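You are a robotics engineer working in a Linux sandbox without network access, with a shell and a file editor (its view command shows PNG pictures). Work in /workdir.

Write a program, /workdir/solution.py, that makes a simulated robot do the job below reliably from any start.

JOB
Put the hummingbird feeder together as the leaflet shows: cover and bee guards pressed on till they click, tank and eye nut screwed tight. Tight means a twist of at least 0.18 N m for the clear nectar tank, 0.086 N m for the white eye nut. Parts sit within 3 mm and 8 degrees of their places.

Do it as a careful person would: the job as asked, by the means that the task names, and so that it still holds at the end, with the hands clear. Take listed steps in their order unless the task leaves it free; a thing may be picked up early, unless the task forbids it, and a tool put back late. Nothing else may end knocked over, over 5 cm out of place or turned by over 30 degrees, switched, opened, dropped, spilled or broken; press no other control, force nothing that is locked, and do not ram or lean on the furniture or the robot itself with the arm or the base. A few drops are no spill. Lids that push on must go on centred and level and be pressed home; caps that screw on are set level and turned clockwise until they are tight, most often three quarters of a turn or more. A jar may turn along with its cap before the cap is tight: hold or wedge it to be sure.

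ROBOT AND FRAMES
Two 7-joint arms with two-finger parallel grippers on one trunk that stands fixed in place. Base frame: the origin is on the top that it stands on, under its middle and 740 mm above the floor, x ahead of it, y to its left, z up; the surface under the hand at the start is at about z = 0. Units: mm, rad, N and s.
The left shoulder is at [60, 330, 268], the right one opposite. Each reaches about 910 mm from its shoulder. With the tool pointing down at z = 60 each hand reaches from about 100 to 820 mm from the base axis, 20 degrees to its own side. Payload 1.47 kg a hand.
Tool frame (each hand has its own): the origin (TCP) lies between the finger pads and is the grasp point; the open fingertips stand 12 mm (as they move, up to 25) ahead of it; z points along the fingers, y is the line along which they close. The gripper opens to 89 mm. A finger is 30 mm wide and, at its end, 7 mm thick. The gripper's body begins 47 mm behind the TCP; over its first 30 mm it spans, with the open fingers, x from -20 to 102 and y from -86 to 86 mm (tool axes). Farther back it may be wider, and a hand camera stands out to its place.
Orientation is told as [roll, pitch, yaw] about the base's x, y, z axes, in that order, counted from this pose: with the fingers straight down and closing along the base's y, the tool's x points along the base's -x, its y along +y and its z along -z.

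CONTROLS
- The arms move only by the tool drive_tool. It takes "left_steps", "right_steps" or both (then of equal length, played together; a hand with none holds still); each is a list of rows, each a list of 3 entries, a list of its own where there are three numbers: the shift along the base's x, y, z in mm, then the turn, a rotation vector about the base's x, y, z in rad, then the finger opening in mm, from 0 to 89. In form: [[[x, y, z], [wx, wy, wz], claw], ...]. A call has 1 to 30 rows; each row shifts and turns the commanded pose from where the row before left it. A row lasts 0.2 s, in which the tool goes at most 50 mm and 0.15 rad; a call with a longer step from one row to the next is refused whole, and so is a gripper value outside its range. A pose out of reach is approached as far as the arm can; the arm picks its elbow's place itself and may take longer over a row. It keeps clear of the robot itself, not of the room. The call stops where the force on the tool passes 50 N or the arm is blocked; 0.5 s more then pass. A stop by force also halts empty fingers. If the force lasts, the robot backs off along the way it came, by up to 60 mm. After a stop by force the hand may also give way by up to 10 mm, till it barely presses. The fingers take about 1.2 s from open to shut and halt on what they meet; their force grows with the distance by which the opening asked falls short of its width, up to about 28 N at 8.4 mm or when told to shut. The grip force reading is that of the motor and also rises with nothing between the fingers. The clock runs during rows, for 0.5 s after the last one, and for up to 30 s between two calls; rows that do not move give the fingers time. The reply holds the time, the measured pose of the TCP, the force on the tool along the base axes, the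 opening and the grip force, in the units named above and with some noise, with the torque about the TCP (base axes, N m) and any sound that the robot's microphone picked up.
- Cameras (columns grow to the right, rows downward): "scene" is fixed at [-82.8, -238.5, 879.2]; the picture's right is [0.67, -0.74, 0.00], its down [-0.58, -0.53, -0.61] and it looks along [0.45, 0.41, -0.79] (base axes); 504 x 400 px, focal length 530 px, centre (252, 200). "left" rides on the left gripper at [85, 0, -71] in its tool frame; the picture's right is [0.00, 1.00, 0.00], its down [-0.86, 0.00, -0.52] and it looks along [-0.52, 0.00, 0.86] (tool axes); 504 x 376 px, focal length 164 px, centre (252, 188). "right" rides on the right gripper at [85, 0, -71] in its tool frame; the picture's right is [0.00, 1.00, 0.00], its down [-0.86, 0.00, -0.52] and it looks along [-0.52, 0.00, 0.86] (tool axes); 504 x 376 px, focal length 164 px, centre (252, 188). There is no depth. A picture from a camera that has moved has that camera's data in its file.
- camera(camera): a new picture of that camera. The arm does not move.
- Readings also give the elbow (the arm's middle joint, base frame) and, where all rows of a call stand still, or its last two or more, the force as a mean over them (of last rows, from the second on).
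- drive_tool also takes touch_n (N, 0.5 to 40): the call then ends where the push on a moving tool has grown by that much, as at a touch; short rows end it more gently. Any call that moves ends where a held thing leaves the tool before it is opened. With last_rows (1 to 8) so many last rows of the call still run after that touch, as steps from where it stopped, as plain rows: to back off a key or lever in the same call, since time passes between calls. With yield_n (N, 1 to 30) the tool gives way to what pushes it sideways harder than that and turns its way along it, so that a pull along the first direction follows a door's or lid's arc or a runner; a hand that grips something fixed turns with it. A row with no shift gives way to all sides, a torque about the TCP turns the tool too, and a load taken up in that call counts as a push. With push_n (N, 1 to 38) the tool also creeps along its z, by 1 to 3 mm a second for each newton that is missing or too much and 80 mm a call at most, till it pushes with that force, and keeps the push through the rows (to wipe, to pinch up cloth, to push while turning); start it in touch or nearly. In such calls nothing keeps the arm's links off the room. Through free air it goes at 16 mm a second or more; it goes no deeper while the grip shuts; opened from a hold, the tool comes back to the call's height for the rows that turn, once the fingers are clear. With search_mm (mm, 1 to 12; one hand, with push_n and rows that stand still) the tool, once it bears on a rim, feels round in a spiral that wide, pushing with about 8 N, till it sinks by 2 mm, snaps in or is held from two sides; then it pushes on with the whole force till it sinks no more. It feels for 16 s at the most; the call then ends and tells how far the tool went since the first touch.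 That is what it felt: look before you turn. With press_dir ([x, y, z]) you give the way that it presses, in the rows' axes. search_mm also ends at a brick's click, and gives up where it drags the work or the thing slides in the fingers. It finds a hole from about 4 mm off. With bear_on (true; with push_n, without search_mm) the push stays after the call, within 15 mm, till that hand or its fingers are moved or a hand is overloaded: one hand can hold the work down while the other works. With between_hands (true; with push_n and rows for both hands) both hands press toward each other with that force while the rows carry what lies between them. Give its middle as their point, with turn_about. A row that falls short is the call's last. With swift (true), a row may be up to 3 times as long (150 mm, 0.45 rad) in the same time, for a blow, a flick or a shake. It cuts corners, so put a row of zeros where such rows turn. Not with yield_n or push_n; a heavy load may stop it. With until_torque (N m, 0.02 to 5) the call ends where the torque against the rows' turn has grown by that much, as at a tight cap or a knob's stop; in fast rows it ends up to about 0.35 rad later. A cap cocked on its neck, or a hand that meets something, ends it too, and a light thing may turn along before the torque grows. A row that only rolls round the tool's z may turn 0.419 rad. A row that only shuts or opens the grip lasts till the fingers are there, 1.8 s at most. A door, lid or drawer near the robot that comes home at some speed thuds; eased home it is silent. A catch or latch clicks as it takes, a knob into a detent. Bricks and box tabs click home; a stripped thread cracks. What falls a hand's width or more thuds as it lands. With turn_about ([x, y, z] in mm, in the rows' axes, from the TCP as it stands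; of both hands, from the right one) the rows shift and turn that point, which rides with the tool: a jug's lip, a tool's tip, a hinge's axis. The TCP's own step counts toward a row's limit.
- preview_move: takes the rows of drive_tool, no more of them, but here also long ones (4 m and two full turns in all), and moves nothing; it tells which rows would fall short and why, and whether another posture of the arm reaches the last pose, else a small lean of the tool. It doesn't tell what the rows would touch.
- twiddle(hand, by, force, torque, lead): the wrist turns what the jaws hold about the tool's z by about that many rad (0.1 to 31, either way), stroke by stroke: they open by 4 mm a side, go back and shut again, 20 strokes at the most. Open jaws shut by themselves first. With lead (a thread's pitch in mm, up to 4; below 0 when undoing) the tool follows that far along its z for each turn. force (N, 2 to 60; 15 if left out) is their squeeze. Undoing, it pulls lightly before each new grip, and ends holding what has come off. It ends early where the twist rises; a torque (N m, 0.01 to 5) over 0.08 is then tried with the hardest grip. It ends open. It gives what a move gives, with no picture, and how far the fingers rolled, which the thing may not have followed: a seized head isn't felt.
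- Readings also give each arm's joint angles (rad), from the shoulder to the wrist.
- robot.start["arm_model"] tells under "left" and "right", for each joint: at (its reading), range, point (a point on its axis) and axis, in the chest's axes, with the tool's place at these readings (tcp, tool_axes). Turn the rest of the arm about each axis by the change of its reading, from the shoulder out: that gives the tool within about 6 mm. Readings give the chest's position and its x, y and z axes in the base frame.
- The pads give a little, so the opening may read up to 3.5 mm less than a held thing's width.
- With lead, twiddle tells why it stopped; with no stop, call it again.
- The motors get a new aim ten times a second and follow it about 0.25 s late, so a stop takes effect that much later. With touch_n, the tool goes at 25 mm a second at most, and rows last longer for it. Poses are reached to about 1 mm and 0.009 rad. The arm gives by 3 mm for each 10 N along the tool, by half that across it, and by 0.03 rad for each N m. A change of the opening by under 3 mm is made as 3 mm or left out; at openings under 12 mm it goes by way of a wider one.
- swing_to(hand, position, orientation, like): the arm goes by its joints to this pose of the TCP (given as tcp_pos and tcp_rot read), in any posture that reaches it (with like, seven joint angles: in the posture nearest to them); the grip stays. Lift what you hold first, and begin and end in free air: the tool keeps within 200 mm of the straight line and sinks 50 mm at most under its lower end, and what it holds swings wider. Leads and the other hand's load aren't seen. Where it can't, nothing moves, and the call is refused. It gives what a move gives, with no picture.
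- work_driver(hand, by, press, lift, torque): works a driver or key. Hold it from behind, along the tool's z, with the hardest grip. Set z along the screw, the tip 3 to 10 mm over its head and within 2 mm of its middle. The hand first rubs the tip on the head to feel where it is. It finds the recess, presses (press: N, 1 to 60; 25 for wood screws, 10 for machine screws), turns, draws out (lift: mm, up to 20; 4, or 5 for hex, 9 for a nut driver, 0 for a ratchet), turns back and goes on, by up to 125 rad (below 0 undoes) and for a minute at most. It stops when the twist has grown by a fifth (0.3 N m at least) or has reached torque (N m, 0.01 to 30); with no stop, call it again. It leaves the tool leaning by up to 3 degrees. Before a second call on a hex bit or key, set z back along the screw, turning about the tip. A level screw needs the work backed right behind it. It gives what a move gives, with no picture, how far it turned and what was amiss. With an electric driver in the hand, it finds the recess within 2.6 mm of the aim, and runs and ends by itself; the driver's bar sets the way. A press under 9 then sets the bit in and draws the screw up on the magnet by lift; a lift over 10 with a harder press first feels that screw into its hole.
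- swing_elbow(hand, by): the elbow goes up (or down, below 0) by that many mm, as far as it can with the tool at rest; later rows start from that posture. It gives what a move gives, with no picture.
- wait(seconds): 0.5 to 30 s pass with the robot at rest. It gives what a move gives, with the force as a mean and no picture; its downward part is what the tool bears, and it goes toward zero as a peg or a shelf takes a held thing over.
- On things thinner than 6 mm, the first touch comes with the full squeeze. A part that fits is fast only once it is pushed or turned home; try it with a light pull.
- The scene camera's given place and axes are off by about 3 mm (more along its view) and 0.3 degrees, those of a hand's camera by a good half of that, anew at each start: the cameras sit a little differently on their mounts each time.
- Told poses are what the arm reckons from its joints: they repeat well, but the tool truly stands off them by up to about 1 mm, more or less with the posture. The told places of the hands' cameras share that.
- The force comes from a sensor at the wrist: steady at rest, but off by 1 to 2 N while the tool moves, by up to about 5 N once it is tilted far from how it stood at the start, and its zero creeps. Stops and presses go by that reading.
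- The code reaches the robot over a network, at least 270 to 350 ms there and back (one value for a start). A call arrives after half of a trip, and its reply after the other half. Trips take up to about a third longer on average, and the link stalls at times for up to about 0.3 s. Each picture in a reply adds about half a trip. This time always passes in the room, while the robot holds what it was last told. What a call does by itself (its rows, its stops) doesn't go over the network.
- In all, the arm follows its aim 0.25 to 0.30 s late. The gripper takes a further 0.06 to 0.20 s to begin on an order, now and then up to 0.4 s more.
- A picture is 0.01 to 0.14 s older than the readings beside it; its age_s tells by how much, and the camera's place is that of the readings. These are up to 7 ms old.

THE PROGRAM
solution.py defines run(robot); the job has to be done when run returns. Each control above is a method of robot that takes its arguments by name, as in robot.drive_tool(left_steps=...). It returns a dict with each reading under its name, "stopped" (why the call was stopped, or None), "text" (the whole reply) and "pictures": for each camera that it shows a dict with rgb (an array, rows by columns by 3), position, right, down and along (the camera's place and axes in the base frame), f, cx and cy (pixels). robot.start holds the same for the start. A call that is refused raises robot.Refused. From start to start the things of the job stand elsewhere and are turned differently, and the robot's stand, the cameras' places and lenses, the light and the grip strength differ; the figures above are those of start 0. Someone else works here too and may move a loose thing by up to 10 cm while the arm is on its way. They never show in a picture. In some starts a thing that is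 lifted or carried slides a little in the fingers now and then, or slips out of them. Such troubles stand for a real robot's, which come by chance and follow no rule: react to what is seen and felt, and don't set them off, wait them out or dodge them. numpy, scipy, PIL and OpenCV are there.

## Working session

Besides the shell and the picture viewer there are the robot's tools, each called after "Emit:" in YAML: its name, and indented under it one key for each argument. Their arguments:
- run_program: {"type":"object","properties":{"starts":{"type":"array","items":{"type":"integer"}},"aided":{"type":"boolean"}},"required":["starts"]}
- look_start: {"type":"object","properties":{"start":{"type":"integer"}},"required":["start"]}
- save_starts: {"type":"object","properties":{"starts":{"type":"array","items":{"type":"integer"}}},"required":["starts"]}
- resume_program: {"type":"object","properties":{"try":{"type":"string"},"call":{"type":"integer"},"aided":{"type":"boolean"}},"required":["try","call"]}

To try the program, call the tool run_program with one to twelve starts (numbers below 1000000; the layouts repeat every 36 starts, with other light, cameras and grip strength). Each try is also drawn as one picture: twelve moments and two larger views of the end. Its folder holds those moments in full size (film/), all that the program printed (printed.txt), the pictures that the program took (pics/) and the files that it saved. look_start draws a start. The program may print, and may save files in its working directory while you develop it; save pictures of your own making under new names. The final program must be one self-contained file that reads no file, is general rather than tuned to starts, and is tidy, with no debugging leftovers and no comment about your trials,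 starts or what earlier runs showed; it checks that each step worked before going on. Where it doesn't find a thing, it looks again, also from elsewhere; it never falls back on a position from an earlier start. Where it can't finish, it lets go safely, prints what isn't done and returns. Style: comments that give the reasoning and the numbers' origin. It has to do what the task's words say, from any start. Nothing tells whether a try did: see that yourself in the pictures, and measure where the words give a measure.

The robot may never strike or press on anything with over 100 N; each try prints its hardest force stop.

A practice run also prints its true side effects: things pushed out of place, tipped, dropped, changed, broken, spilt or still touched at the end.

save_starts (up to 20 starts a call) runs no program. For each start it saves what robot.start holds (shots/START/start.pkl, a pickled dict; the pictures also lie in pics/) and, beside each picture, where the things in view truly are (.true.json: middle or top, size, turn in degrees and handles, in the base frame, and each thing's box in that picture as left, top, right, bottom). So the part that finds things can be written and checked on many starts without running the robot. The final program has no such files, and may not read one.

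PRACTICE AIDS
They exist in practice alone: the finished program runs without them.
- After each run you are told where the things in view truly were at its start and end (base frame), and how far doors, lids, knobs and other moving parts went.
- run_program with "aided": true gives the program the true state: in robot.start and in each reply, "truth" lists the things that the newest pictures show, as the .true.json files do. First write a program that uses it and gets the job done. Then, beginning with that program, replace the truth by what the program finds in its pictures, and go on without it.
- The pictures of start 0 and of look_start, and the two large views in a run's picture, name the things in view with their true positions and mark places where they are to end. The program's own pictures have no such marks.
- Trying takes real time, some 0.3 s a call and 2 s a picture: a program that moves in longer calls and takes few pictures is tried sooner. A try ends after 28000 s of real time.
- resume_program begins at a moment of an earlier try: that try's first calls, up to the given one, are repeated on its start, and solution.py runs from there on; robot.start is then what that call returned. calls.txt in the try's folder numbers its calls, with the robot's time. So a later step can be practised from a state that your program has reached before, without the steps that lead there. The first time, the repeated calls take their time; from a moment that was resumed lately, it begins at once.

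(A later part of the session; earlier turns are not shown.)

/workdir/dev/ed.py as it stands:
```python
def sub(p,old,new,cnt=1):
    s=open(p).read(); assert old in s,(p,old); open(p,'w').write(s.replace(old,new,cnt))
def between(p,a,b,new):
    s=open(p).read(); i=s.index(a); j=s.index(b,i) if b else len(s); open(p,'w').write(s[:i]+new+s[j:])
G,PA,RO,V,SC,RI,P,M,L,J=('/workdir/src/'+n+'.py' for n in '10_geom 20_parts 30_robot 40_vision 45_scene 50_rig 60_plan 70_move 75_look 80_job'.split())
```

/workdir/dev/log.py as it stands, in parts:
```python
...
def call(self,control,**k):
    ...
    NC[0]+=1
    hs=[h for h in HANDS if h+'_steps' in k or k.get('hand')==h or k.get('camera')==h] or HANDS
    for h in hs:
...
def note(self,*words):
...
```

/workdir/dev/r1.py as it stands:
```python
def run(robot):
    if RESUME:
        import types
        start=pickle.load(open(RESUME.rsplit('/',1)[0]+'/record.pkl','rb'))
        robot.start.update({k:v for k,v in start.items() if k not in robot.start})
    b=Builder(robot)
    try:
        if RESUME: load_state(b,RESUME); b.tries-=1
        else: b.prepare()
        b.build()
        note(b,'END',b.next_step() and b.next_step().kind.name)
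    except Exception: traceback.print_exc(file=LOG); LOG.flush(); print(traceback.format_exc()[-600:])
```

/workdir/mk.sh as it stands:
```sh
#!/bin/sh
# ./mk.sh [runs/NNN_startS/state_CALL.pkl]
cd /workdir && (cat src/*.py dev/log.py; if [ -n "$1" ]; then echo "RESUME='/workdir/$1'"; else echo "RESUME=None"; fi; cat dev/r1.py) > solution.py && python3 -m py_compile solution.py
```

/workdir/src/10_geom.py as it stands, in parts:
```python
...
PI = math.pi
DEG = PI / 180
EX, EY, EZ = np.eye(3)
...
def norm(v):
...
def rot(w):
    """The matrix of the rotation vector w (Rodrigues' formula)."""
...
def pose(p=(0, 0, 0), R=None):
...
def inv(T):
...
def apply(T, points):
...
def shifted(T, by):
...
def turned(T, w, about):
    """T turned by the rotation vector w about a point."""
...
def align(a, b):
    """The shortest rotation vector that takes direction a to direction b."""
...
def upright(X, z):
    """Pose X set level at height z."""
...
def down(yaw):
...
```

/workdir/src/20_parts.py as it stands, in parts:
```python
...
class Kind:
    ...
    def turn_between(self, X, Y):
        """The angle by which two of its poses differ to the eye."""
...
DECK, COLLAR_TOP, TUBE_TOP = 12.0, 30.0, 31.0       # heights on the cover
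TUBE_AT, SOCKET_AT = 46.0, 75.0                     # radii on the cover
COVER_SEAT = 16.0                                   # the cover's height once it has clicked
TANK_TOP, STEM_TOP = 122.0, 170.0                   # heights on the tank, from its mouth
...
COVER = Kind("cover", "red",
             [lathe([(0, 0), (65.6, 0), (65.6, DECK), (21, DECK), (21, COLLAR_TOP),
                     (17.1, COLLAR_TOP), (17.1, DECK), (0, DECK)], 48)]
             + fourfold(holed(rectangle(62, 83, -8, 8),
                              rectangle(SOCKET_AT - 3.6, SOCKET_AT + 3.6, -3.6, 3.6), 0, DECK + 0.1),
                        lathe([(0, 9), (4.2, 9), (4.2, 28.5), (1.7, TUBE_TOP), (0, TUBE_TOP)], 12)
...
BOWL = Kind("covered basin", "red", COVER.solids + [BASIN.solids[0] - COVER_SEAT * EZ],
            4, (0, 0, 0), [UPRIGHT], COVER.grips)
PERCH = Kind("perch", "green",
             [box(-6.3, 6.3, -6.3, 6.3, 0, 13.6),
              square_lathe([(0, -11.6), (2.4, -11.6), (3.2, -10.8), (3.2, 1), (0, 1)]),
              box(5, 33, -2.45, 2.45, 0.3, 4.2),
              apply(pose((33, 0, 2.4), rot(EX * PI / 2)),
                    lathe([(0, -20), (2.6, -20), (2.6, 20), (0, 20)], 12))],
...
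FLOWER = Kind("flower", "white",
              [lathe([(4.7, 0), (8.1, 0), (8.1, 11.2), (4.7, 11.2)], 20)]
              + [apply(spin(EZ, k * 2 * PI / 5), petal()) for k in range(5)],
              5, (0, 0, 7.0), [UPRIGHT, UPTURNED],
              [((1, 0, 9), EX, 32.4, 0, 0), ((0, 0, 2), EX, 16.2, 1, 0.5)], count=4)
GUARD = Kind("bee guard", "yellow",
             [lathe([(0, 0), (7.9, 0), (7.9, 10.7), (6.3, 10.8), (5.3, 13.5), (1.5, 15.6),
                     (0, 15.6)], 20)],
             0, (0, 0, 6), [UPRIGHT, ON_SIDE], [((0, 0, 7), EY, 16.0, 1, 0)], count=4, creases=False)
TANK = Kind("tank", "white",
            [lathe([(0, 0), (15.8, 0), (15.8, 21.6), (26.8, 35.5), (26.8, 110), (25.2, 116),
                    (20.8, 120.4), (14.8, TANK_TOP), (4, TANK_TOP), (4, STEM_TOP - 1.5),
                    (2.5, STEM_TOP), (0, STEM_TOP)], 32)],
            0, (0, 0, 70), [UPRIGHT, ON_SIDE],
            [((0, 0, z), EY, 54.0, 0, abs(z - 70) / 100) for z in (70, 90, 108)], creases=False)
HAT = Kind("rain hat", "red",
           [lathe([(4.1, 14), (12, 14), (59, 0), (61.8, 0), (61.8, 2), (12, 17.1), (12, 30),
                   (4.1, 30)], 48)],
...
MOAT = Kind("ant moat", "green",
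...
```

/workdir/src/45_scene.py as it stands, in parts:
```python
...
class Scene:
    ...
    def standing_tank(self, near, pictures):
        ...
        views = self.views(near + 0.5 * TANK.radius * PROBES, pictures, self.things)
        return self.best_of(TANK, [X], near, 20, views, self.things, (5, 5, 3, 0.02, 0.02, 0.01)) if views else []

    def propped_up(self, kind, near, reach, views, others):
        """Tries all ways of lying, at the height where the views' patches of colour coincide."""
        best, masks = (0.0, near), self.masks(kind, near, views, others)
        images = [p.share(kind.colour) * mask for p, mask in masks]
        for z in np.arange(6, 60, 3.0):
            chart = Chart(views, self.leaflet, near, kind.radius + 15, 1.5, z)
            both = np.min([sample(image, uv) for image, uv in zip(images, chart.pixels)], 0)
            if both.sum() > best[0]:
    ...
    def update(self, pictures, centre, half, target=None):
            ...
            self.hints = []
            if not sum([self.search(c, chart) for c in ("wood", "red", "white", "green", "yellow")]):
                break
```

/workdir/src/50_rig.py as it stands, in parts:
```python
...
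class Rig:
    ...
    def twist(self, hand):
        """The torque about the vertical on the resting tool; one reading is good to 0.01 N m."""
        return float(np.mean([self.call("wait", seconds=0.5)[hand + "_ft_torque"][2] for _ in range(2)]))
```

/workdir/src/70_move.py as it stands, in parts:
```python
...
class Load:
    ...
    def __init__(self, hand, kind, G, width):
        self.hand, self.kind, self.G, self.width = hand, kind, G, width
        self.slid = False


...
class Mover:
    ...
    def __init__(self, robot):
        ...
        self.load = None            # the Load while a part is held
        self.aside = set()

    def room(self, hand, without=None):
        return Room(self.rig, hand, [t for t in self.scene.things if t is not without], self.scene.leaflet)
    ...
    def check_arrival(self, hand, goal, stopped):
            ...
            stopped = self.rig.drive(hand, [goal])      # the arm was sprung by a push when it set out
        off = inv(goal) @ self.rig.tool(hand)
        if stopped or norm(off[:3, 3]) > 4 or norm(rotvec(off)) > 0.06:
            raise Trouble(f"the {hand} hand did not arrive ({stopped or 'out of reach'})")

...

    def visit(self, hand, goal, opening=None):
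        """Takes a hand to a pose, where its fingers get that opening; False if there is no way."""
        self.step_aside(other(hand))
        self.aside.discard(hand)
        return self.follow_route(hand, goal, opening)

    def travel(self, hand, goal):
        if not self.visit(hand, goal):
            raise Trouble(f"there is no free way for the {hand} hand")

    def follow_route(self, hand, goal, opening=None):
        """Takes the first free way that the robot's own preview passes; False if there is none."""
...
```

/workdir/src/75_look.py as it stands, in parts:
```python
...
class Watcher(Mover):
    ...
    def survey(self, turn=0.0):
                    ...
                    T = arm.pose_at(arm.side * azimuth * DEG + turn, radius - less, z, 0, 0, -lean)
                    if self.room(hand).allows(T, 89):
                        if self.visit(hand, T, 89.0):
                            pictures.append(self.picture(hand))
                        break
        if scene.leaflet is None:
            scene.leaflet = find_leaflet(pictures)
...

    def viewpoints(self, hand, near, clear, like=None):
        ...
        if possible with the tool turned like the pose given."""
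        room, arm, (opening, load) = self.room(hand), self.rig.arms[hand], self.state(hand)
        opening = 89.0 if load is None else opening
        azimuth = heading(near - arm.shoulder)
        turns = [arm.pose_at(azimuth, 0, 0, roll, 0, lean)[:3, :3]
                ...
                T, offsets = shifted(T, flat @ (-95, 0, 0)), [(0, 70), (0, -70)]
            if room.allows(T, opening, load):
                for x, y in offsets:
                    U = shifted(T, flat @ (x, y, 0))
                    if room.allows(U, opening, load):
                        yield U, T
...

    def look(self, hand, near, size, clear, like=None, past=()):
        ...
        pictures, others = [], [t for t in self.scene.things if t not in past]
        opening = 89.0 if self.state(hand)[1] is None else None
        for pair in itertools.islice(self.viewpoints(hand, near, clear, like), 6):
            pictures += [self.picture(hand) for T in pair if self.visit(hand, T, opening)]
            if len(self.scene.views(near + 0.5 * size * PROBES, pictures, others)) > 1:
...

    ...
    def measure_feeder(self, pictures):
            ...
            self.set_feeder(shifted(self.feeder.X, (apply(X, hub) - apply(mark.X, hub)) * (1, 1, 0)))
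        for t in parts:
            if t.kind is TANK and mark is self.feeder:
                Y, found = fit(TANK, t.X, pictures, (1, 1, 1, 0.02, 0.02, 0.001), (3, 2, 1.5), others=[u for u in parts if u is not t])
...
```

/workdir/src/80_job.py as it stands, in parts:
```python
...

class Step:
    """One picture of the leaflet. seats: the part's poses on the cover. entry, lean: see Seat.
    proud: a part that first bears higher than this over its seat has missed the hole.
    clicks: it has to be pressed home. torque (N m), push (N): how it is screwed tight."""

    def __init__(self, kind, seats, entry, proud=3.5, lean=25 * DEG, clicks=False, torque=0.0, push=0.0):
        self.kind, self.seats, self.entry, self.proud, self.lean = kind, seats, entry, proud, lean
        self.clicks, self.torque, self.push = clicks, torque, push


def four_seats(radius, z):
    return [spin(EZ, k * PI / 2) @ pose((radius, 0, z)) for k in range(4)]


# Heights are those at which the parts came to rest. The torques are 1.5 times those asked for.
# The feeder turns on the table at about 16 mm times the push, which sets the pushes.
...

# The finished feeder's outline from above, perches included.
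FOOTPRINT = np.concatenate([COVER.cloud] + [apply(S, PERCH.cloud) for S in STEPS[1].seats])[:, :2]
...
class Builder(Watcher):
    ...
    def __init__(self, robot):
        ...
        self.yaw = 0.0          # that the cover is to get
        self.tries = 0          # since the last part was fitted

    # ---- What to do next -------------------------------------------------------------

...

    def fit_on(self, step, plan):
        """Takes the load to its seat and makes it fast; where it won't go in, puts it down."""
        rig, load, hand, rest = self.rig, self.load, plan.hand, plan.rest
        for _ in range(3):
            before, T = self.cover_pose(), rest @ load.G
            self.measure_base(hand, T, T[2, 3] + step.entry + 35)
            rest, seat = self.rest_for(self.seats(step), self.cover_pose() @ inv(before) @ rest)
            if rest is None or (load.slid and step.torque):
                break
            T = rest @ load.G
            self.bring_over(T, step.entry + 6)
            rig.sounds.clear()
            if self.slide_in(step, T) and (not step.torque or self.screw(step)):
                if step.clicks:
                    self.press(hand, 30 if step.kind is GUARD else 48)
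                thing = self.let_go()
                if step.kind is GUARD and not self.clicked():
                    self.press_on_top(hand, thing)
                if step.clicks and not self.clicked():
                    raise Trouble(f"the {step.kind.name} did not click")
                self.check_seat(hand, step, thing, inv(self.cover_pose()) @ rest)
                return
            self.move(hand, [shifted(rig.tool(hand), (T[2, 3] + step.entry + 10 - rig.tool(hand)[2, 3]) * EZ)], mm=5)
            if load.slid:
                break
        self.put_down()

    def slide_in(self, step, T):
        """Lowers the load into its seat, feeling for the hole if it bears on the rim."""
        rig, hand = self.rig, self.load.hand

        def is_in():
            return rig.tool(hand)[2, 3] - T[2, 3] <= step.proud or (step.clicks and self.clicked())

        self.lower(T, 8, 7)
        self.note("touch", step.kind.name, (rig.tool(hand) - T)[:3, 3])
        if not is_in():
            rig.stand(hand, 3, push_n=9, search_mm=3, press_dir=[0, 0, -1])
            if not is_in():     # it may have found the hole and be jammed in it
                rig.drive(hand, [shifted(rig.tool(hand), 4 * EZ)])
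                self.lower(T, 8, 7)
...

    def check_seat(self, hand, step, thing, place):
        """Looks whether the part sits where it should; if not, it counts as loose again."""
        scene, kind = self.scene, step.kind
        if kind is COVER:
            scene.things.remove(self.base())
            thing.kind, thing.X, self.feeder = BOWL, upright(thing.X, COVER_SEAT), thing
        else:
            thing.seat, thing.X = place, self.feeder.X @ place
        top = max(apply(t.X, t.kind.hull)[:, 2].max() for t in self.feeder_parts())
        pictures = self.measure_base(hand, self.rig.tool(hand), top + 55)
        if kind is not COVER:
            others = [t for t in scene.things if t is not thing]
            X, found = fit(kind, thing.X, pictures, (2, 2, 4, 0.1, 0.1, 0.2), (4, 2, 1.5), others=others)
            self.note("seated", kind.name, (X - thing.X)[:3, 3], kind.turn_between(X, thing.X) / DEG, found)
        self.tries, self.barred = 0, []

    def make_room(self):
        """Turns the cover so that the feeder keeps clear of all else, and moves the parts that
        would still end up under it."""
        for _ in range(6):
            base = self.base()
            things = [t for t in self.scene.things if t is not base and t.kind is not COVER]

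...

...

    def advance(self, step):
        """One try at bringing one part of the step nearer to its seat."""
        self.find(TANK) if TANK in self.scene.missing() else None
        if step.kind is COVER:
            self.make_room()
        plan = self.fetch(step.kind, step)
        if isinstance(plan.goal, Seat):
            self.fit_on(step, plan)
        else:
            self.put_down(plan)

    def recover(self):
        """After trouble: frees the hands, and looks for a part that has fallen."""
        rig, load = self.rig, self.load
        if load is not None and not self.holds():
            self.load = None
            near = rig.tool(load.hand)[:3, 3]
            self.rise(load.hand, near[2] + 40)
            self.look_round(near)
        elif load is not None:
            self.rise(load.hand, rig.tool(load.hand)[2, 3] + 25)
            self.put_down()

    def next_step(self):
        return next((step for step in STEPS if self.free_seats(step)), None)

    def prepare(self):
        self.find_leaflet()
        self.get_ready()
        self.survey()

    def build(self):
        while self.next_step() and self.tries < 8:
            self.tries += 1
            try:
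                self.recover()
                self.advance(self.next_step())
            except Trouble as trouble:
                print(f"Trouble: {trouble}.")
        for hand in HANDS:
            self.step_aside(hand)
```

```bash
cd /workdir
python3 - <<'E'
exec(open('dev/ed.py').read())
between(J,"class Step:","def four_seats",'''class Step:
    """One picture of the leaflet. seats: the part's poses on the cover. entry, lean: see Seat.
    proud: a part that first bears higher than this over its seat has missed the hole.
    press: the most (N) that it is pressed with in the grip to make it click.
    torque (N m), pitch: how tight it has to be screwed, and on what thread."""

    def __init__(self, kind, seats, entry, proud=3.5, lean=25 * DEG, press=0, torque=0.0, pitch=0.0):
        self.kind, self.seats, self.entry, self.proud, self.lean = kind, seats, entry, proud, lean
        self.press, self.torque, self.pitch = press, torque, pitch


''')
between(J,"# Heights are those","# The finished feeder's outline",'''# Heights are those at which the parts come to rest. Both threads are about 10 mm long.
STEPS = [Step(COVER, [np.eye(4)], 10, 6, press=48),
         Step(PERCH, four_seats(SOCKET_AT, DECK), 13, lean=32 * DEG),
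         Step(FLOWER, four_seats(TUBE_AT, DECK), 20),
         Step(GUARD, four_seats(TUBE_AT, DECK + 11.2), 9, press=30),
         Step(TANK, [pose(DECK * EZ)], 20, 12.5, torque=0.18, pitch=4.0),
         Step(HAT, [pose((DECK + TANK_TOP - 14) * EZ)], 61),
         Step(MOAT, [pose((DECK + TANK_TOP + 16) * EZ)], 33),
         Step(NUT, [pose((DECK + TANK_TOP + 38) * EZ)], 12, 12.5, torque=0.086, pitch=1.25)]
THREAD = 10.0

''')
between(J,"    def fit_on(","    def check_seat(",'''    def fit_on(self, step, plan):
        """Takes the load to its seat and makes it fast; where it won't go in, puts it down."""
        rig, load, hand, rest = self.rig, self.load, plan.hand, plan.rest
        for _ in range(3):
            before, T = self.cover_pose(), rest @ load.G
            self.measure_base(hand, T, T[2, 3] + step.entry + 35)
            rest, seat = self.rest_for(self.seats(step), self.cover_pose() @ inv(before) @ rest)
            if rest is None or (load.slid and step.torque):
                break
            T = rest @ load.G
            self.bring_over(T, step.entry + 6)
            rig.sounds.clear()
            load.weight = rig.read(hand, "contact_force")[2]
            entered = self.slide_in(step, T) or self.caught()
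            if entered and (not step.torque or self.screw(step)):
                self.press(hand, step.press)
                thing = self.let_go()
                if step.kind is GUARD and not self.clicked():
                    self.press_on_top(hand, thing)
                if step.press and not self.clicked():
                    raise Trouble(f"the {step.kind.name} did not click")
                self.check_seat(hand, step, thing, inv(self.cover_pose()) @ rest)
                return
            self.rise(hand, T[2, 3] + step.entry + 10)
            if load.slid:
                break
        self.put_down()

    def slide_in(self, step, T):
        """Lowers the load into its seat, feeling for the hole if it bears on the rim."""
        rig, hand = self.rig, self.load.hand

        def is_in():
            return rig.tool(hand)[2, 3] - T[2, 3] <= step.proud or self.clicked()

        self.lower(T, 8, 7)
        self.note("touch", step.kind.name, (rig.tool(hand) - T)[:3, 3])
        if not is_in():
            rig.stand(hand, 3, push_n=9, search_mm=3, press_dir=[0, 0, -1])
            if not is_in():     # it may have found the hole and be jammed in it
                rig.drive(hand, [shifted(rig.tool(hand), 4 * EZ)])
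                self.lower(T, 8, 7)
            self.note("after search", (rig.tool(hand) - T)[:3, 3])
        return is_in()

    def caught(self):
        """Pulls lightly: a load that has caught brings the feeder's weight (1.8 N and more) with
        it, and is then set down again."""
        rig, load = self.rig, self.load
        rig.play(load.hand, rig.slide(load.hand, 7 * EZ, 3) + rig.still(load.hand, 3))
        extra = load.weight - rig.read(load.hand, "contact_force")[2]
        self.note("pull", extra)
        if extra > 0.9:
            rig.play(load.hand, rig.slide(load.hand, -6 * EZ, 4))
        return extra > 0.9

    def clicked(self):
        return any("snap" in sound or "click" in sound for sound in self.rig.sounds)

    def hold_back(self, hand, start):
        """Under load the arm creeps outward and would drag the feeder; this shift undoes that.
        The arm gives by 0.15 mm for each newton across the tool."""
        off = start - self.rig.tool(hand)[:3, 3] + 0.15 * self.rig.read(hand, "contact_force")
        return np.clip(off, -2, 2) * (1, 1, 0)

    def press(self, hand, most):
        """Pushes harder and harder till the click is heard. Past the 38 N that push_n goes to,
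        each mm that the arm is told to sink adds 2.2 N."""
        rig, start = self.rig, self.rig.tool(hand)[:3, 3]
        for push in (15, 22, 30, 38, 42, 45, 48):
            if self.clicked() or push > most:
                break
            back = self.hold_back(hand, start)
            if push <= 38:
                rig.play(hand, rig.slide(hand, back, 5), push_n=push, press_dir=[0, 0, -1])
            else:
                sink = np.clip((push - rig.read(hand, "contact_force")[2]) / 2.2, 0, 2.5)
                rig.play(hand, rig.slide(hand, back - sink * EZ, 2) + rig.still(hand, 2))
            self.note("press", push, rig.tool(hand)[:3, 3] - start, rig.read(hand, "contact_force"), rig.sounds)

    def press_on_top(self, hand, guard):
        """The pads can't push as hard as the shut fingertips can."""
        rig, at = self.rig, self.rig.tool(hand)
        top = apply(guard.X, (0, 0, 15.6))
        T = turned(at, align(at[:3, 2], -EZ), at[:3, 3])
        T[:3, 3] = top + (tip_z(0) + 12) * EZ
        self.rise(hand, T[2, 3])
        rig.fingers(hand, 0)
        rig.drive(hand, [T])
        rig.settle_at(hand, T)
        rig.drive(hand, [shifted(T, -20 * EZ)], mm=1.5, touch_n=3)
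        self.press(hand, 48)
        rig.play(hand, rig.slide(hand, 35 * EZ, 4))

    def roll(self, hand):
        return self.rig.arms[hand].polar(self.rig.tool(hand), self.rig.joints(hand))[3]

    def turn(self, hand, angle, row, shift=np.zeros(3), **options):
        """Turns the tool clockwise in rows of that many rad; gives how far it went."""
        count, before = math.ceil(abs(angle) / row), self.roll(hand)
        rows = [[(shift / count).tolist(), [0, 0, -angle / count], 0]] * count
        stopped = self.rig.play(hand, rows, **options)
        self.note("turn", before - self.roll(hand), self.rig.tool(hand)[:3, 3], self.rig.read(hand, "contact_force"), stopped and stopped[-130:-85])
        return before - self.roll(hand)

    def screw(self, step):
        """Turns the load clockwise, stroke by stroke, till it has 1.5 times the twist asked for.
        False: it has not caught the thread, or was cocked and has been turned back."""
        rig, hand = self.rig, self.load.hand
        start, zeros = rig.tool(hand)[:3, 3], [rig.twist(hand)]
        length = 2 * PI * THREAD / step.pitch
        total, twist, best, push = 0.0, 0.0, 0.0, 80 * step.torque
        for _ in range(90):
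            if self.roll(hand) < -2.1 or not self.holds():
                if len(zeros) == 1 and not (self.holds() and self.caught()):
                    return False
                zeros.append(self.regrip(start - min(total / length, 1) * THREAD * EZ))
            if twist < 0.6 * step.torque:
                # With so light a push the feeder turns along before the thread can come to harm.
                total += self.turn(hand, self.roll(hand) + 2.6, 0.2 if total < 0.7 * length else 0.12,
                                   push_n=7, until_torque=0.6 * step.torque)
            elif total < 2.0:
                self.turn(hand, -total - 0.3, 0.1)
                return False
            else:
                # The feeder is held by its friction on the table: about 16 mm times the push.
                total += self.turn(hand, 0.06, 0.02, self.hold_back(hand, start), push_n=min(push, 36))
                push += 2
            twist = rig.twist(hand) - np.mean(zeros[-4:])
            best = max(best, twist * (total >= 2.0))
            self.note("twist", twist, total)
            if best > 1.5 * step.torque or push > 50 or total > 1.6 * length:
                break
        if best < 1.1 * step.torque:
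            self.doubts.append(f"the {step.kind.name} is not tight ({best:.2f} N m)")
        return True

    def regrip(self, place):
        """Lets go, winds the wrist back and grips again there; gives the torque sensor's zero."""
        rig, load, hand = self.rig, self.load, self.load.hand
        at, angle = rig.tool(hand), PI if load.kind.fold else 1.45 * PI
        at = turned(at, align(at[:3, 2], -EZ), at[:3, 3])
        again = pose(place, rot(angle * EZ) @ at[:3, :3])
        # The fingers have to clear the nut's eye, and the palm the tank's stem.
        rig.asked[hand] = open_for(max(load.width, 29))
        up = [shifted(turned(at, a * EZ, at[:3, 3]), 8 * EZ) for a in (0, angle / 2, angle)]
        rig.play(hand, rig.still(hand, 1) + rig.rows(hand, up[:1])
                 + rig.rows(hand, up[1:], rad=0.4, start=up[0]) + rig.rows(hand, [again], start=up[-1]))
        rig.settle_at(hand, again, 1.0)
        zero = rig.twist(hand)
        rig.fingers(hand, 0)
        if not self.holds():
            raise Trouble(f"the {load.kind.name} has come off its thread")
        return zero

''')
sub(J,'''        self.tries = 0          # since the last part was fitted
''','''        self.tries = 0          # since the last part was fitted
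        self.doubts = []        # what is fitted but not as it should be
''')
sub(RI,'''        """The torque about the vertical on the resting tool; one reading is good to 0.01 N m."""
        return float(np.mean([self.call("wait", seconds=0.5)[hand + "_ft_torque"][2] for _ in range(2)]))''','''        """The torque about the vertical on the resting tool: the mean of the last reading and a
        new one, each good to 0.01 N m."""
        last = self.read(hand, "ft_torque")[2]
        return float(last + self.call("wait", seconds=0.5)[hand + "_ft_torque"][2]) / 2''')
sub(M,'''        self.slid = False
''','''        self.slid = False       # whether it has been seen to move between the pads
        self.weight = 0.0       # the upward force read just before it was lowered to its seat
''')
# dev log: wait only for the working hand
sub('dev/log.py',"or k.get('camera')==h] or HANDS","or k.get('camera')==h] or [h for h in HANDS if self.asked[h]<89][:1]")
E
./mk.sh runs/024_start0/state_295.pkl && echo ok
```

```text
ok
```

Emit:
resume_program:
  try: "024_start0"
  call: 660

```text
start 0: the program ran to its end; ended at 1483 s after 265 calls; force stops 0; side effects: none; picture: runs/026_start0/film.png
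truly, at the start (base frame, mm): feeder basin middle [456.0, 264.0, 12.0], turned -98.0 degrees; green perch middle [55.0, 174.0, 8.0], turned -32.0 degrees; white feeder flower middle [473.0, 60.0, 6.0], turned 11.0 degrees; green perch middle [206.0, 243.0, 8.0], turned 144.0 degrees; white feeder flower middle [557.0, -33.0, 6.0], turned 31.0 degrees; green perch middle [362.0, 53.0, 8.0], turned -136.0 degrees; white feeder flower middle [427.0, -98.0, 6.0], turned 12.0 degrees; green perch middle [352.0, 195.0, 8.0], turned 27.0 degrees; white feeder flower middle [362.0, -103.0, 6.0], turned -8.0 degrees; red rain hat middle [375.0, 494.0, 15.0], turned -174.0 degrees; green ant moat middle [497.0, 514.0, 11.0], turned 164.0 degrees; feeder cover middle [178.0, 534.0, 16.0], turned 60.0 degrees; yellow bee guard middle [503.0, -26.0, 8.0], turned -118.0 degrees; yellow bee guard middle [423.0, -26.0, 8.0], turned 19.0 degrees; yellow bee guard middle [319.0, -52.0, 8.0], turned 162.0 degrees; yellow bee guard middle [457.0, -160.0, 8.0], turned 108.0 degrees
truly, at the end (base frame, mm): feeder basin middle [479.0, 246.0, 12.0], turned 165.0 degrees; green perch middle [438.0, 165.0, 29.0], turned -117.0 degrees; white feeder flower middle [459.0, 205.0, 34.0], turned 24.0 degrees; green perch middle [399.0, 287.0, 29.0], turned 153.0 degrees; white feeder flower middle [439.0, 267.0, 34.0], turned 8.0 degrees; green perch middle [559.0, 204.0, 29.0], turned -27.0 degrees; white feeder flower middle [521.0, 225.0, 34.0], turned 47.0 degrees; red rain hat middle [479.0, 246.0, 151.0], turned 144.0 degrees; green ant moat middle [479.0, 246.0, 177.0], turned 125.0 degrees; feeder cover middle [479.0, 246.0, 32.0], turned -117.0 degrees; yellow bee guard middle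 [458.0, 205.0, 47.0], turned 175.0 degrees; yellow bee guard middle [520.0, 225.0, 47.0], turned 166.0 degrees; yellow bee guard middle [438.0, 266.0, 47.0], turned 119.0 degrees; clear nectar tank middle [479.0, 246.0, 114.0], turned -126.0 degrees; white eye nut middle [479.0, 246.0, 209.0], turned -123.0 degrees; drying block middle [362.0, 642.0, 11.0], turned -97.0 degrees
```

```bash
cd /workdir && awk '/touch eye/{f=1} f' runs/026_start0/notes.txt | cut -c1-130 | paste - - | cut -c1-170 | awk 'NR<4 || NR>12'
```

```text
#24 47s touch eye nut [0.11 0.72 8.79]	#26 76s turn 3.86 [469.4 255.8 246.8] [-1.6  0.   8. ] None
#27 80s twist 0.03 3.86	#28 86s pull 3.10
#34 121s turn 3.14 [469.4 258.2 246. ] [-0.7 -0.4  5.3] None	#35 125s twist 0.02 7.00
#90 426s turn 1.52 [469.9 258.3 240.9] [-1.3  0.   0.9] stopped in row 10 (left h	#91 430s twist -0.00 33.65
#92 445s turn 1.61 [472.1 257.3 240.8] [ 1.7 -0.8  7.5] None	#93 450s twist 0.02 35.26
#98 482s turn 2.32 [469.5 257.7 239.7] [-1.3  0.8  1.6] stopped in row 21 (left h	#99 486s twist -0.03 37.59
#100 490s turn 0.08 [470.3 256.8 239.9] [ 0.  -0.5  0.5] stopped in row 3 (left h	#101 494s twist -0.02 37.67
#102 499s turn 0.10 [470.8 256.9 239.7] [0.1 0.1 0.8] stopped in row 3 (left h	#103 503s twist -0.02 37.76
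#104 507s turn 0.06 [471.1 256.5 239.7] [-0.3 -0.4  0.6] stopped in row 2 (left h	#105 511s twist -0.02 37.82
#106 515s turn 0.07 [471.7 256.7 239.6] [-0.1 -0.1  0.8] stopped in row 3 (left h	#107 519s twist -0.02 37.89
#108 523s turn 0.07 [472.2 256.4 239.6] [-0.1 -0.3  0.8] stopped in row 3 (left h	#109 526s twist -0.02 37.96
#113 540s turn 0.17 [469.2 259.3 239.3] [0.5 0.4 1. ] stopped in row 3 (left h	#114 543s twist 0.00 38.13
#115 548s turn 0.05 [469.6 258.4 239.3] [-0.2 -0.2  0.8] stopped in row 2 (left h	#116 551s twist -0.02 38.18
#117 556s turn 0.07 [470.1 258.4 239.3] [-0.2  0.1  0.6] stopped in row 3 (left h	#118 559s twist -0.01 38.25
#119 565s turn 0.09 [470.7 257.8 239.5] [-0.3 -0.1  1. ] stopped in row 3 (left h	#120 568s twist -0.01 38.33
#121 572s turn 0.04 [471.  257.9 239.5] [-0.1  0.1  0.8] stopped in row 2 (left h	#122 575s twist -0.02 38.38
#123 579s turn 0.05 [471.2 257.6 239.4] [-0.2  0.1  0.8] stopped in row 2 (left h	#124 582s twist -0.02 38.43
#125 586s turn 0.06 [471.6 257.9 239.2] [-0.5  0.7  0.8] stopped in row 2 (left h	#126 589s twist 0.01 38.49
#127 592s turn 0.07 [471.8 258.1 239.2] [-0.6  0.2  1.2] stopped in row 3 (left h	#128 595s twist -0.02 38.56
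#129 600s turn 0.08 [472.1 257.9 239.2] [ 0.2 -0.3  0.7] stopped in row 3 (left h	#130 602s twist -0.02 38.64
#131 607s turn 0.07 [472.7 257.6 239.4] [-0.3 -0.2  1.1] stopped in row 3 (left h	#132 610s twist -0.02 38.71
#133 615s turn 0.07 [473.2 257.2 239.4] [-0.3  0.1  1.4] stopped in row 3 (left h	#134 618s twist 0.00 38.78
#135 622s turn 0.12 [473.3 256.8 239.5] [-0.5  0.1  0.8] stopped in row 3 (left h	#136 625s twist -0.03 38.90
#137 629s turn 0.07 [473.8 257.1 239.5] [0.  0.  0.8] stopped in row 3 (left h	#138 632s twist -0.02 38.98
#139 636s turn 0.04 [474.2 256.7 239.5] [ 0.2 -0.2  0.9] stopped in row 2 (left h	#140 639s twist -0.02 39.01
#141 643s turn 0.07 [474.8 256.7 239.4] [0.  0.1 0.6] stopped in row 2 (left h	#142 646s twist -0.01 39.08
#143 651s turn 0.09 [475.4 256.  239.4] [-0.1 -0.4  1. ] stopped in row 3 (left h	#144 654s twist -0.02 39.17
#145 658s turn 0.10 [476.1 256.  239.3] [-0.6 -0.1  0.9] stopped in row 3 (left h	#146 662s twist -0.02 39.27
#147 666s turn 0.05 [476.4 255.9 239.3] [-0.2 -0.3  0.8] stopped in row 2 (left h	#148 669s twist 0.01 39.32
#149 674s turn 0.15 [477.2 255.9 239.4] [0.  0.1 1.2] stopped in row 3 (left h	#150 677s twist -0.02 39.48
#151 682s turn 0.09 [477.5 255.6 239.4] [ 0.  -0.4  0.9] stopped in row 3 (left h	#152 685s twist -0.02 39.57
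#153 690s turn 0.10 [478.4 255.2 239.5] [-0.1 -0.4  1.2] stopped in row 3 (left h	#154 694s twist -0.02 39.67
#155 699s turn 0.09 [478.7 255.1 239.5] [ 0.1 -0.1  0.9] stopped in row 3 (left h	#156 702s twist -0.02 39.76
#157 707s turn 0.11 [479.4 255.  239.4] [ 0.2 -0.2  0.9] stopped in row 3 (left h	#158 711s twist -0.02 39.87
#159 715s turn 0.07 [480.1 255.1 239.5] [ 0.1 -0.7  1.1] stopped in row 3 (left h	#160 718s twist 0.00 39.94
#161 723s turn 0.11 [480.6 254.8 239.5] [-0.1 -0.2  0.7] stopped in row 2 (left h	#162 726s twist -0.03 40.06
#163 731s turn 0.04 [481.2 254.7 239.4] [ 0.1 -0.2  1.1] stopped in row 2 (left h	#164 734s twist -0.03 40.10
#165 739s turn 0.06 [481.4 254.5 239.4] [-0.5 -0.3  0.8] stopped in row 2 (left h	#166 742s twist -0.03 40.16
#167 747s turn 0.07 [481.8 254.6 239.4] [0.1 0.1 1.1] stopped in row 3 (left h	#168 750s twist -0.02 40.23
#169 756s turn 0.10 [482.3 254.4 239.4] [-0.3 -0.2  1.3] stopped in row 3 (left h	#170 760s twist -0.02 40.33
#171 765s turn 0.06 [482.8 254.4 239.3] [-0.2 -0.1  1. ] stopped in row 2 (left h	#172 768s twist -0.02 40.39
#173 772s turn 0.07 [482.9 254.4 239.4] [-0.4 -0.2  1.1] stopped in row 2 (left h	#174 775s twist -0.03 40.47
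#175 780s turn 0.07 [483.2 254.4 239.4] [-0.3  0.   1.2] stopped in row 3 (left h	#176 783s twist -0.03 40.54
#177 788s turn 0.04 [483.6 254.3 239.4] [-0.2 -0.5  1. ] stopped in row 2 (left h	#178 791s twist -0.02 40.59
#179 795s turn 0.03 [483.8 254.3 239.4] [-0.1 -0.4  1.3] stopped in row 2 (left h	#180 798s twist -0.01 40.62
#181 803s turn 0.07 [484.1 254.3 239.4] [ 0.  -0.3  1.3] stopped in row 3 (left h	#182 806s twist -0.03 40.69
#183 811s turn 0.12 [484.6 254.1 239.5] [ 0.1 -0.5  1.1] stopped in row 3 (left h	#184 814s twist -0.02 40.81
#185 818s turn 0.03 [485.  254.1 239.5] [-0.8 -0.5  1.1] stopped in row 2 (left h	#186 822s twist 0.02 40.83
#187 828s turn 0.12 [485.6 253.9 239.3] [ 0.  -0.1  1.4] stopped in row 3 (left h	#188 831s twist -0.03 40.95
#189 837s turn 0.09 [486.5 254.2 239.3] [-0.2 -0.2  1.2] stopped in row 3 (left h	#190 841s twist -0.01 41.04
#191 845s turn 0.05 [486.8 254.1 239.3] [ 0.1 -0.3  1.2] stopped in row 2 (left h	#192 850s twist -0.03 41.09
#196 870s turn 0.36 [469.3 258.4 236.7] [0.2 0.7 1.2] stopped in row 5 (left h	#197 874s twist -0.00 41.45
#198 879s turn 0.08 [469.8 257.6 236.7] [-0.1 -0.6  1. ] stopped in row 3 (left h	#199 882s twist -0.02 41.53
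#200 887s turn 0.09 [470.3 257.3 236.7] [0.  0.  1.1] stopped in row 3 (left h	#201 890s twist 0.01 41.62
#202 896s turn 0.18 [470.7 256.7 236.7] [-0.2  0.1  1.4] stopped in row 3 (left h	#203 899s twist -0.04 41.80
#204 903s turn 0.09 [471.1 257.  236.7] [ 0.1 -0.1  1.2] stopped in row 3 (left h	#205 906s twist -0.02 41.89
#206 911s turn 0.13 [471.6 256.2 236.6] [-0.1 -0.2  0.8] stopped in row 3 (left h	#207 915s twist -0.03 42.02
#208 920s turn 0.10 [472.4 256.3 236.7] [-0.1  0.2  1. ] stopped in row 3 (left h	#209 923s twist -0.02 42.12
#210 928s turn 0.09 [473.1 256.2 236.5] [0.  0.1 0.9] stopped in row 3 (left h	#211 931s twist -0.02 42.21
#212 936s turn 0.05 [473.6 256.1 236.7] [0.2 0.  1.5] stopped in row 2 (left h	#213 940s twist -0.00 42.26
#214 945s turn 0.11 [474.2 256.  236.5] [0.2 0.2 1. ] stopped in row 3 (left h	#215 949s twist -0.02 42.38
#216 954s turn 0.07 [474.7 255.6 236.5] [ 0.5 -0.2  1. ] stopped in row 3 (left h	#217 958s twist -0.01 42.45
#218 964s turn 0.06 [475.2 255.7 236.5] [0. 0. 1.] stopped in row 3 (left h	#219 967s twist -0.01 42.51
#220 972s turn 0.08 [475.4 255.3 236.7] [ 0.3 -0.4  1.1] stopped in row 2 (left h	#221 975s twist -0.00 42.59
#222 981s turn 0.16 [476.2 255.1 236.7] [ 0.1 -0.6  1.4] stopped in row 3 (left h	#223 984s twist -0.03 42.75
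#224 989s turn 0.09 [476.8 255.2 236.7] [-0.4 -0.3  1.6] stopped in row 3 (left h	#225 992s twist -0.03 42.84
#226 997s turn 0.09 [477.1 254.9 236.7] [-0.1 -0.3  1.2] stopped in row 3 (left h	#227 1000s twist -0.03 42.93
#228 1004s turn 0.13 [477.7 254.7 236.7] [ 0.  -0.2  1.5] stopped in row 3 (left h	#229 1008s twist -0.04 43.06
#230 1012s turn 0.06 [478.  254.6 236.7] [-0.2  0.   1.3] stopped in row 2 (left h	#231 1015s twist -0.02 43.12
#232 1019s turn 0.08 [478.2 254.3 236.6] [-0.1 -0.7  1. ] stopped in row 3 (left h	#233 1023s twist -0.04 43.20
#234 1027s turn 0.07 [478.7 254.2 236.8] [ 0.1 -0.5  1.3] stopped in row 3 (left h	#235 1030s twist -0.02 43.27
#236 1034s turn 0.04 [479.  254.1 236.8] [-0.2 -0.2  1.3] stopped in row 2 (left h	#237 1037s twist -0.01 43.31
#238 1041s turn 0.03 [479.4 253.9 236.7] [-0.3 -0.2  1.3] stopped in row 2 (left h	#239 1044s twist -0.01 43.35
#240 1048s turn 0.02 [479.8 254.  236.7] [-0.2 -0.2  1.3] stopped in row 2 (left h	#241 1051s twist -0.01 43.36
#242 1055s turn 0.08 [480.  253.8 236.4] [-0.3 -0.5  1.2] stopped in row 2 (left h	#243 1058s twist -0.04 43.44
#244 1062s turn 0.09 [481.4 254.  236.5] [ 0.1 -0.2  1. ] stopped in row 3 (left h	#245 1065s twist -0.03 43.54
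#246 1069s turn 0.08 [481.7 253.8 236.5] [-0.3 -0.4  1.5] stopped in row 3 (left h	#247 1072s twist -0.02 43.62
#248 1076s turn 0.13 [481.7 253.7 236.6] [ 0.  -0.1  1.5] stopped in row 3 (left h	#249 1079s twist -0.03 43.75
#250 1084s turn 0.09 [482.2 253.5 236.6] [-0.4 -0.2  2. ] stopped in row 3 (left h	#251 1087s twist -0.03 43.84
#252 1091s turn 0.07 [482.2 253.3 236.6] [-0.2 -0.3  1.1] stopped in row 3 (left h	#253 1094s twist -0.02 43.91
#254 1098s turn 0.11 [483.  253.  236.5] [-0.3 -0.2  1.2] stopped in row 3 (left h	#255 1101s twist -0.04 44.02
#256 1106s turn 0.08 [483.6 253.  236.7] [-0.5 -0.2  1.1] stopped in row 3 (left h	#257 1109s twist -0.01 44.10
#263 1116s feeder rain hat [467.4 256.9 134.5] yaw 167.5 tilt 1.5 0.08	#263 1116s feeder again [479.1 245.2 136.5] yaw 167.5 tilt 1.5 0.85
#263 1116s seated eye nut [-1.12  0.68  0.54] 4.51 0.90	#265 1120s END None
```

```bash
cd /workdir && ls runs/026_start0/film && python3 -c "
import cv2,glob,numpy as np
f=sorted(glob.glob('runs/026_start0/film/*'))[-5:]
cv2.imwrite('v/a.png',np.concatenate([cv2.resize(cv2.imread(p)[80:240,180:340],None,fx=1.6,fy=1.6) for p in f],1))"; grep -E "^(98|100|102) " runs/026_start0/log.txt | cut -c1-330; grep -E "^(7[56][0-9]|9[0-9]0)\b" runs/026_start0/calls.txt | cut -c1-80 | head -5
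```

```text
00_1046s.png
01_1102s.png
02_1102s.png
03_1161s.png
04_1222s.png
05_1222s.png
06_1288s.png
07_1288s.png
08_1356s.png
09_1428s.png
10_1428s.png
11_1483s.png
98 dri l 27 {'push_n': 7, 'until_torque': 0.05159999999999999} p [469.5, 257.7, 239.7] r [-0.    0.    1.19] F [-1.3, 0.8, 1.6] Tz -0.05 op 8.0 sw -1 q7 -1.763 ['stopped in row 21 (left hand): the torque grew by the amount asked']
100 dri l 7 {'push_n': 7, 'until_torque': 0.05159999999999999} p [470.3, 256.8, 239.9] r [-0.01  0.    1.11] F [0.0, -0.5, 0.5] Tz -0.05 op 8.0 sw -1 q7 -1.845 ['stopped in row 3 (left hand): the torque grew by the amount asked']
102 dri l 7 {'push_n': 7, 'until_torque': 0.05159999999999999} p [470.8, 256.9, 239.7] r [-0.01  0.    1.01] F [0.1, 0.1, 0.8] Tz -0.04 op 8.0 sw -1 q7 -1.943 ['stopped in row 3 (left hand): the torque grew by the amount asked']
750 1242.8 s drive_tool
751 1244.1 s wait
752 1247.5 s drive_tool
753 1248.8 s wait
754 1252.4 s drive_tool
```

View /workdir/v/a.png

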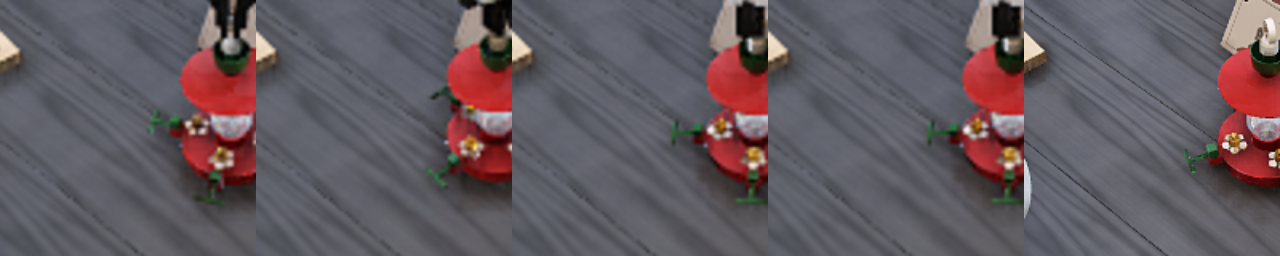

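```bash
cd /workdir
python3 - <<'E'
exec(open('dev/ed.py').read())
sub(J,"pitch=1.25)]\nTHREAD = 10.0","pitch=1.5)]\nTHREAD = 9.0")
sub(J,"Both threads are about 10 mm long.","Both threads are 9 mm long.")
between(J,"    def turn(self","    def regrip(",'''    def turn(self, hand, angle, row, shift=np.zeros(3), **options):
        """Turns the tool clockwise in rows of that many rad; gives the reason if it was stopped."""
        count = math.ceil(abs(angle) / row)
        rows = [[(shift / count).tolist(), [0, 0, -angle / count], 0]] * count
        return self.rig.play(hand, rows, **options)

    def screw(self, step):
        """Turns the load clockwise, stroke by stroke, till it has 1.5 times the twist asked for.
        False: it has not caught the thread, or was cocked and has been turned back."""
        rig, hand = self.rig, self.load.hand
        start, zeros = rig.tool(hand)[:3, 3], [rig.twist(hand)]
        length = 2 * PI * THREAD / step.pitch
        total, best, push = 0.0, 0.0, 90 * step.torque
        slow = 0        # how many more short turns are made before it is taken to run freely again
        for _ in range(70):
            if self.roll(hand) < -2.1 - 0.5 * bool(slow) or not self.holds():
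                if len(zeros) == 1 and not (self.holds() and self.caught()):
                    return False
                zeros.append(self.regrip(start - min(total / length, 1) * THREAD * EZ))
            before = self.roll(hand)
            if slow:
                # The feeder is held by its friction on the table: about 16 mm times the push.
                self.turn(hand, 0.06, 0.015, self.hold_back(hand, start), push_n=min(push, 36))
                slow, push = slow - 1, push + 2
            elif self.turn(hand, before + 2.5, 0.2, push_n=7, until_torque=0.6 * step.torque):
                slow = 7        # with so light a push the feeder turns along before harm is done
            total += before - self.roll(hand)
            twist = rig.twist(hand) - np.mean(zeros[-4:])
            self.note("twist", twist, total, slow, rig.tool(hand)[:3, 3], rig.read(hand, "contact_force"))
            slow = max(slow, 3 * (twist > 0.6 * step.torque))
            if slow and total < 2.0:
                self.turn(hand, -total - 0.3, 0.1)
                return False
            best = max(best, twist)
            if best > 1.5 * step.torque or push > 60 or total > 1.6 * length:
                break
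        if best < 1.1 * step.torque:
            self.doubts.append(f"the {step.kind.name} is not tight ({best:.2f} N m)")
        return True

''')
# standing tank: on the table or in the block
sub(SC,'''        return self.best_of(TANK, [X], near, 20, views, self.things, (5, 5, 3, 0.02, 0.02, 0.01)) if views else []
''','''        return self.best_of(TANK, [X], near, 20, views, self.things, (5, 5, 3, 0.02, 0.02, 0.01)) if views else []

    def stand_tank(self):
        """Its foot is hard to see, so the height of a standing tank is taken from what it is on."""
        for tank in self.loose(TANK):
            if tank.X[2, 2] > 0.99 and tank.X[2, 3] < 10:
                held = any(norm((t.middle - tank.middle)[:2]) < 20 for t in self.loose(BLOCK))
                tank.X = shifted(tank.X, (5 * held - tank.X[2, 3]) * EZ)
''')
sub(SC,'''("wood", "red", "white", "green", "yellow")]):
                break
''','''("wood", "red", "white", "green", "yellow")]):
                break
        self.stand_tank()
''')
# laden hands keep their grip; bumps are counted
sub(M,'''        self.aside = set()
''','''        self.aside = set()
        self.bumps = 0              # moves that were stopped by a force
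''')
sub(M,'''        off = inv(goal) @ self.rig.tool(hand)
''','''        off = inv(goal) @ self.rig.tool(hand)
        self.bumps += "force" in (stopped or "")
''')
sub(M,'''    def visit(self, hand, goal, opening=None):
        """Takes a hand to a pose, where its fingers get that opening; False if there is no way."""
        self.step_aside(other(hand))
        self.aside.discard(hand)
        return self.follow_route(hand, goal, opening)
''','''    def visit(self, hand, goal, opening=None):
        """Takes a hand to a pose, where empty fingers get that opening; False if there is no way."""
        self.step_aside(other(hand))
        self.aside.discard(hand)
        return self.follow_route(hand, goal, opening if self.state(hand)[1] is None else None)

    def can_look_from(self, room, hand, T):
        """Empty fingers are opened wide for a picture."""
        opening, load = self.state(hand)
        return room.allows(T, 89.0 if load is None else opening, load)
''')
sub(L,'''                    if self.room(hand).allows(T, 89):
                        if self.visit(hand, T, 89.0):
                            pictures.append(self.picture(hand))
                        break
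        if scene''','''                    if self.can_look_from(self.room(hand), hand, T):
                        if self.visit(hand, T, 89.0):
                            pictures.append(self.picture(hand))
                        break
        if scene''')
sub(L,'''        room, arm, (opening, load) = self.room(hand), self.rig.arms[hand], self.state(hand)
        opening = 89.0 if load is None else opening
''','''        room, arm, load = self.room(hand), self.rig.arms[hand], self.state(hand)[1]
''')
sub(L,"if room.allows(T, opening, load):","if self.can_look_from(room, hand, T):")
sub(L,"if room.allows(U, opening, load):","if self.can_look_from(room, hand, U):")
sub(L,'''        opening = 89.0 if self.state(hand)[1] is None else None
''','')
sub(L,"if self.visit(hand, T, opening)]","if self.visit(hand, T, 89.0)]")
between(L,"        for t in parts:\n            if t.kind is TANK and mark","        return True","")
between(J,"    def check_seat(","    def make_room(",'''    def check_seat(self, hand, step, thing, place):
        """Looks whether the part is in its seat; if not, it is looked for like a fallen one."""
        scene, kind = self.scene, step.kind
        if kind is COVER:
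            scene.things.remove(self.base())
            thing.kind, thing.X, self.feeder = BOWL, upright(thing.X, COVER_SEAT), thing
        else:
            thing.seat, thing.X = place, self.feeder.X @ place
        top = max(apply(t.X, t.kind.hull)[:, 2].max() for t in self.feeder_parts())
        pictures = self.measure_base(hand, self.rig.tool(hand), top + 55)
        if kind is not COVER:
            others = [t for t in scene.things if t is not thing]
            X, found = fit(kind, thing.X, pictures, (2, 2, 4, 0.1, 0.1, 0.2), (4, 2, 1.5), others=others)
            overlap = match(kind, [thing.X], thing.middle, 2, scene.masks(kind, thing.middle, pictures, others))[0][0]
            self.note("seated", kind.name, (X - thing.X)[:3, 3], kind.turn_between(X, thing.X) / DEG, found, overlap)
            if found < 0.5 and overlap < 0.3 and not (step.press or step.torque):
                scene.things.remove(thing)
                self.lost = thing.middle
                raise Trouble(f"the {kind.name} is not in its seat")
        self.tries, self.barred = 0, []

''')
sub(J,'''        self.doubts = []''','''        self.lost = None        # a place where things have to be looked at anew
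        self.doubts = []''')
between(J,"    def advance(","    def next_step(",'''    def advance(self, step):
        """One try at bringing one part of the step nearer to its seat."""
        if TANK in self.scene.missing():        # standing, it is tall enough to be in the arms' way
            self.find(TANK)
        if step.kind is COVER:
            self.make_room()
        plan = self.fetch(step.kind, step)
        if isinstance(plan.goal, Seat):
            self.fit_on(step, plan)
        else:
            self.put_down(plan)

    def recover(self):
        """After trouble: looks where a part has fallen, and frees the hands."""
        rig, load = self.rig, self.load
        if load is not None:
            place = rig.tool(load.hand)[:3, 3]
            if not self.holds():
                self.load, self.lost = None, place
            self.rise(load.hand, place[2] + 30)
        if self.lost is not None:
            near, self.lost = self.lost, None
            self.look_round(near)
        if self.load is not None:
            self.put_down()

    def finish(self):
        """Sets down what is still held, right where it is if need be, and parks both hands."""
        rig, load = self.rig, self.load
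        if load is not None:
            at = rig.tool(load.hand)
            rig.drive(load.hand, [shifted(at, -at[2, 3] * EZ)], mm=5, touch_n=3)
            self.let_go()
        for hand in HANDS:
            try:
                self.step_aside(hand)
            except Trouble as trouble:
                print(f"Trouble: {trouble}.")

''')
between(J,"    def build(self)",None,'''    def build(self):
        while self.next_step() and self.tries < 8 and self.bumps < 3:
            self.tries += 1
            try:
                self.recover()
                self.advance(self.next_step())
            except Trouble as trouble:
                print(f"Trouble: {trouble}.")
        self.finish()
''')
sub(M,'''        self.bumps += "force" in (stopped or "")
''','''        if "force" in (stopped or ""):
            self.bumps, self.lost = self.bumps + 1, self.rig.tool(hand)[:3, 3]
''')
sub(J,'''        self.lost = None        # a place where things have to be looked at anew
''','')
sub(M,'''        self.bumps = 0              # moves that were stopped by a force
''','''        self.bumps = 0              # moves that were stopped by a force
        self.lost = None            # a place where things have to be looked at anew
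''')
sub('dev/r1.py',"b.next_step().kind.name)","b.next_step().kind.name,b.doubts); print('END',b.next_step() and b.next_step().kind.name,b.doubts)")
E
./mk.sh runs/024_start0/state_295.pkl && echo ok
```

```text
ok
```

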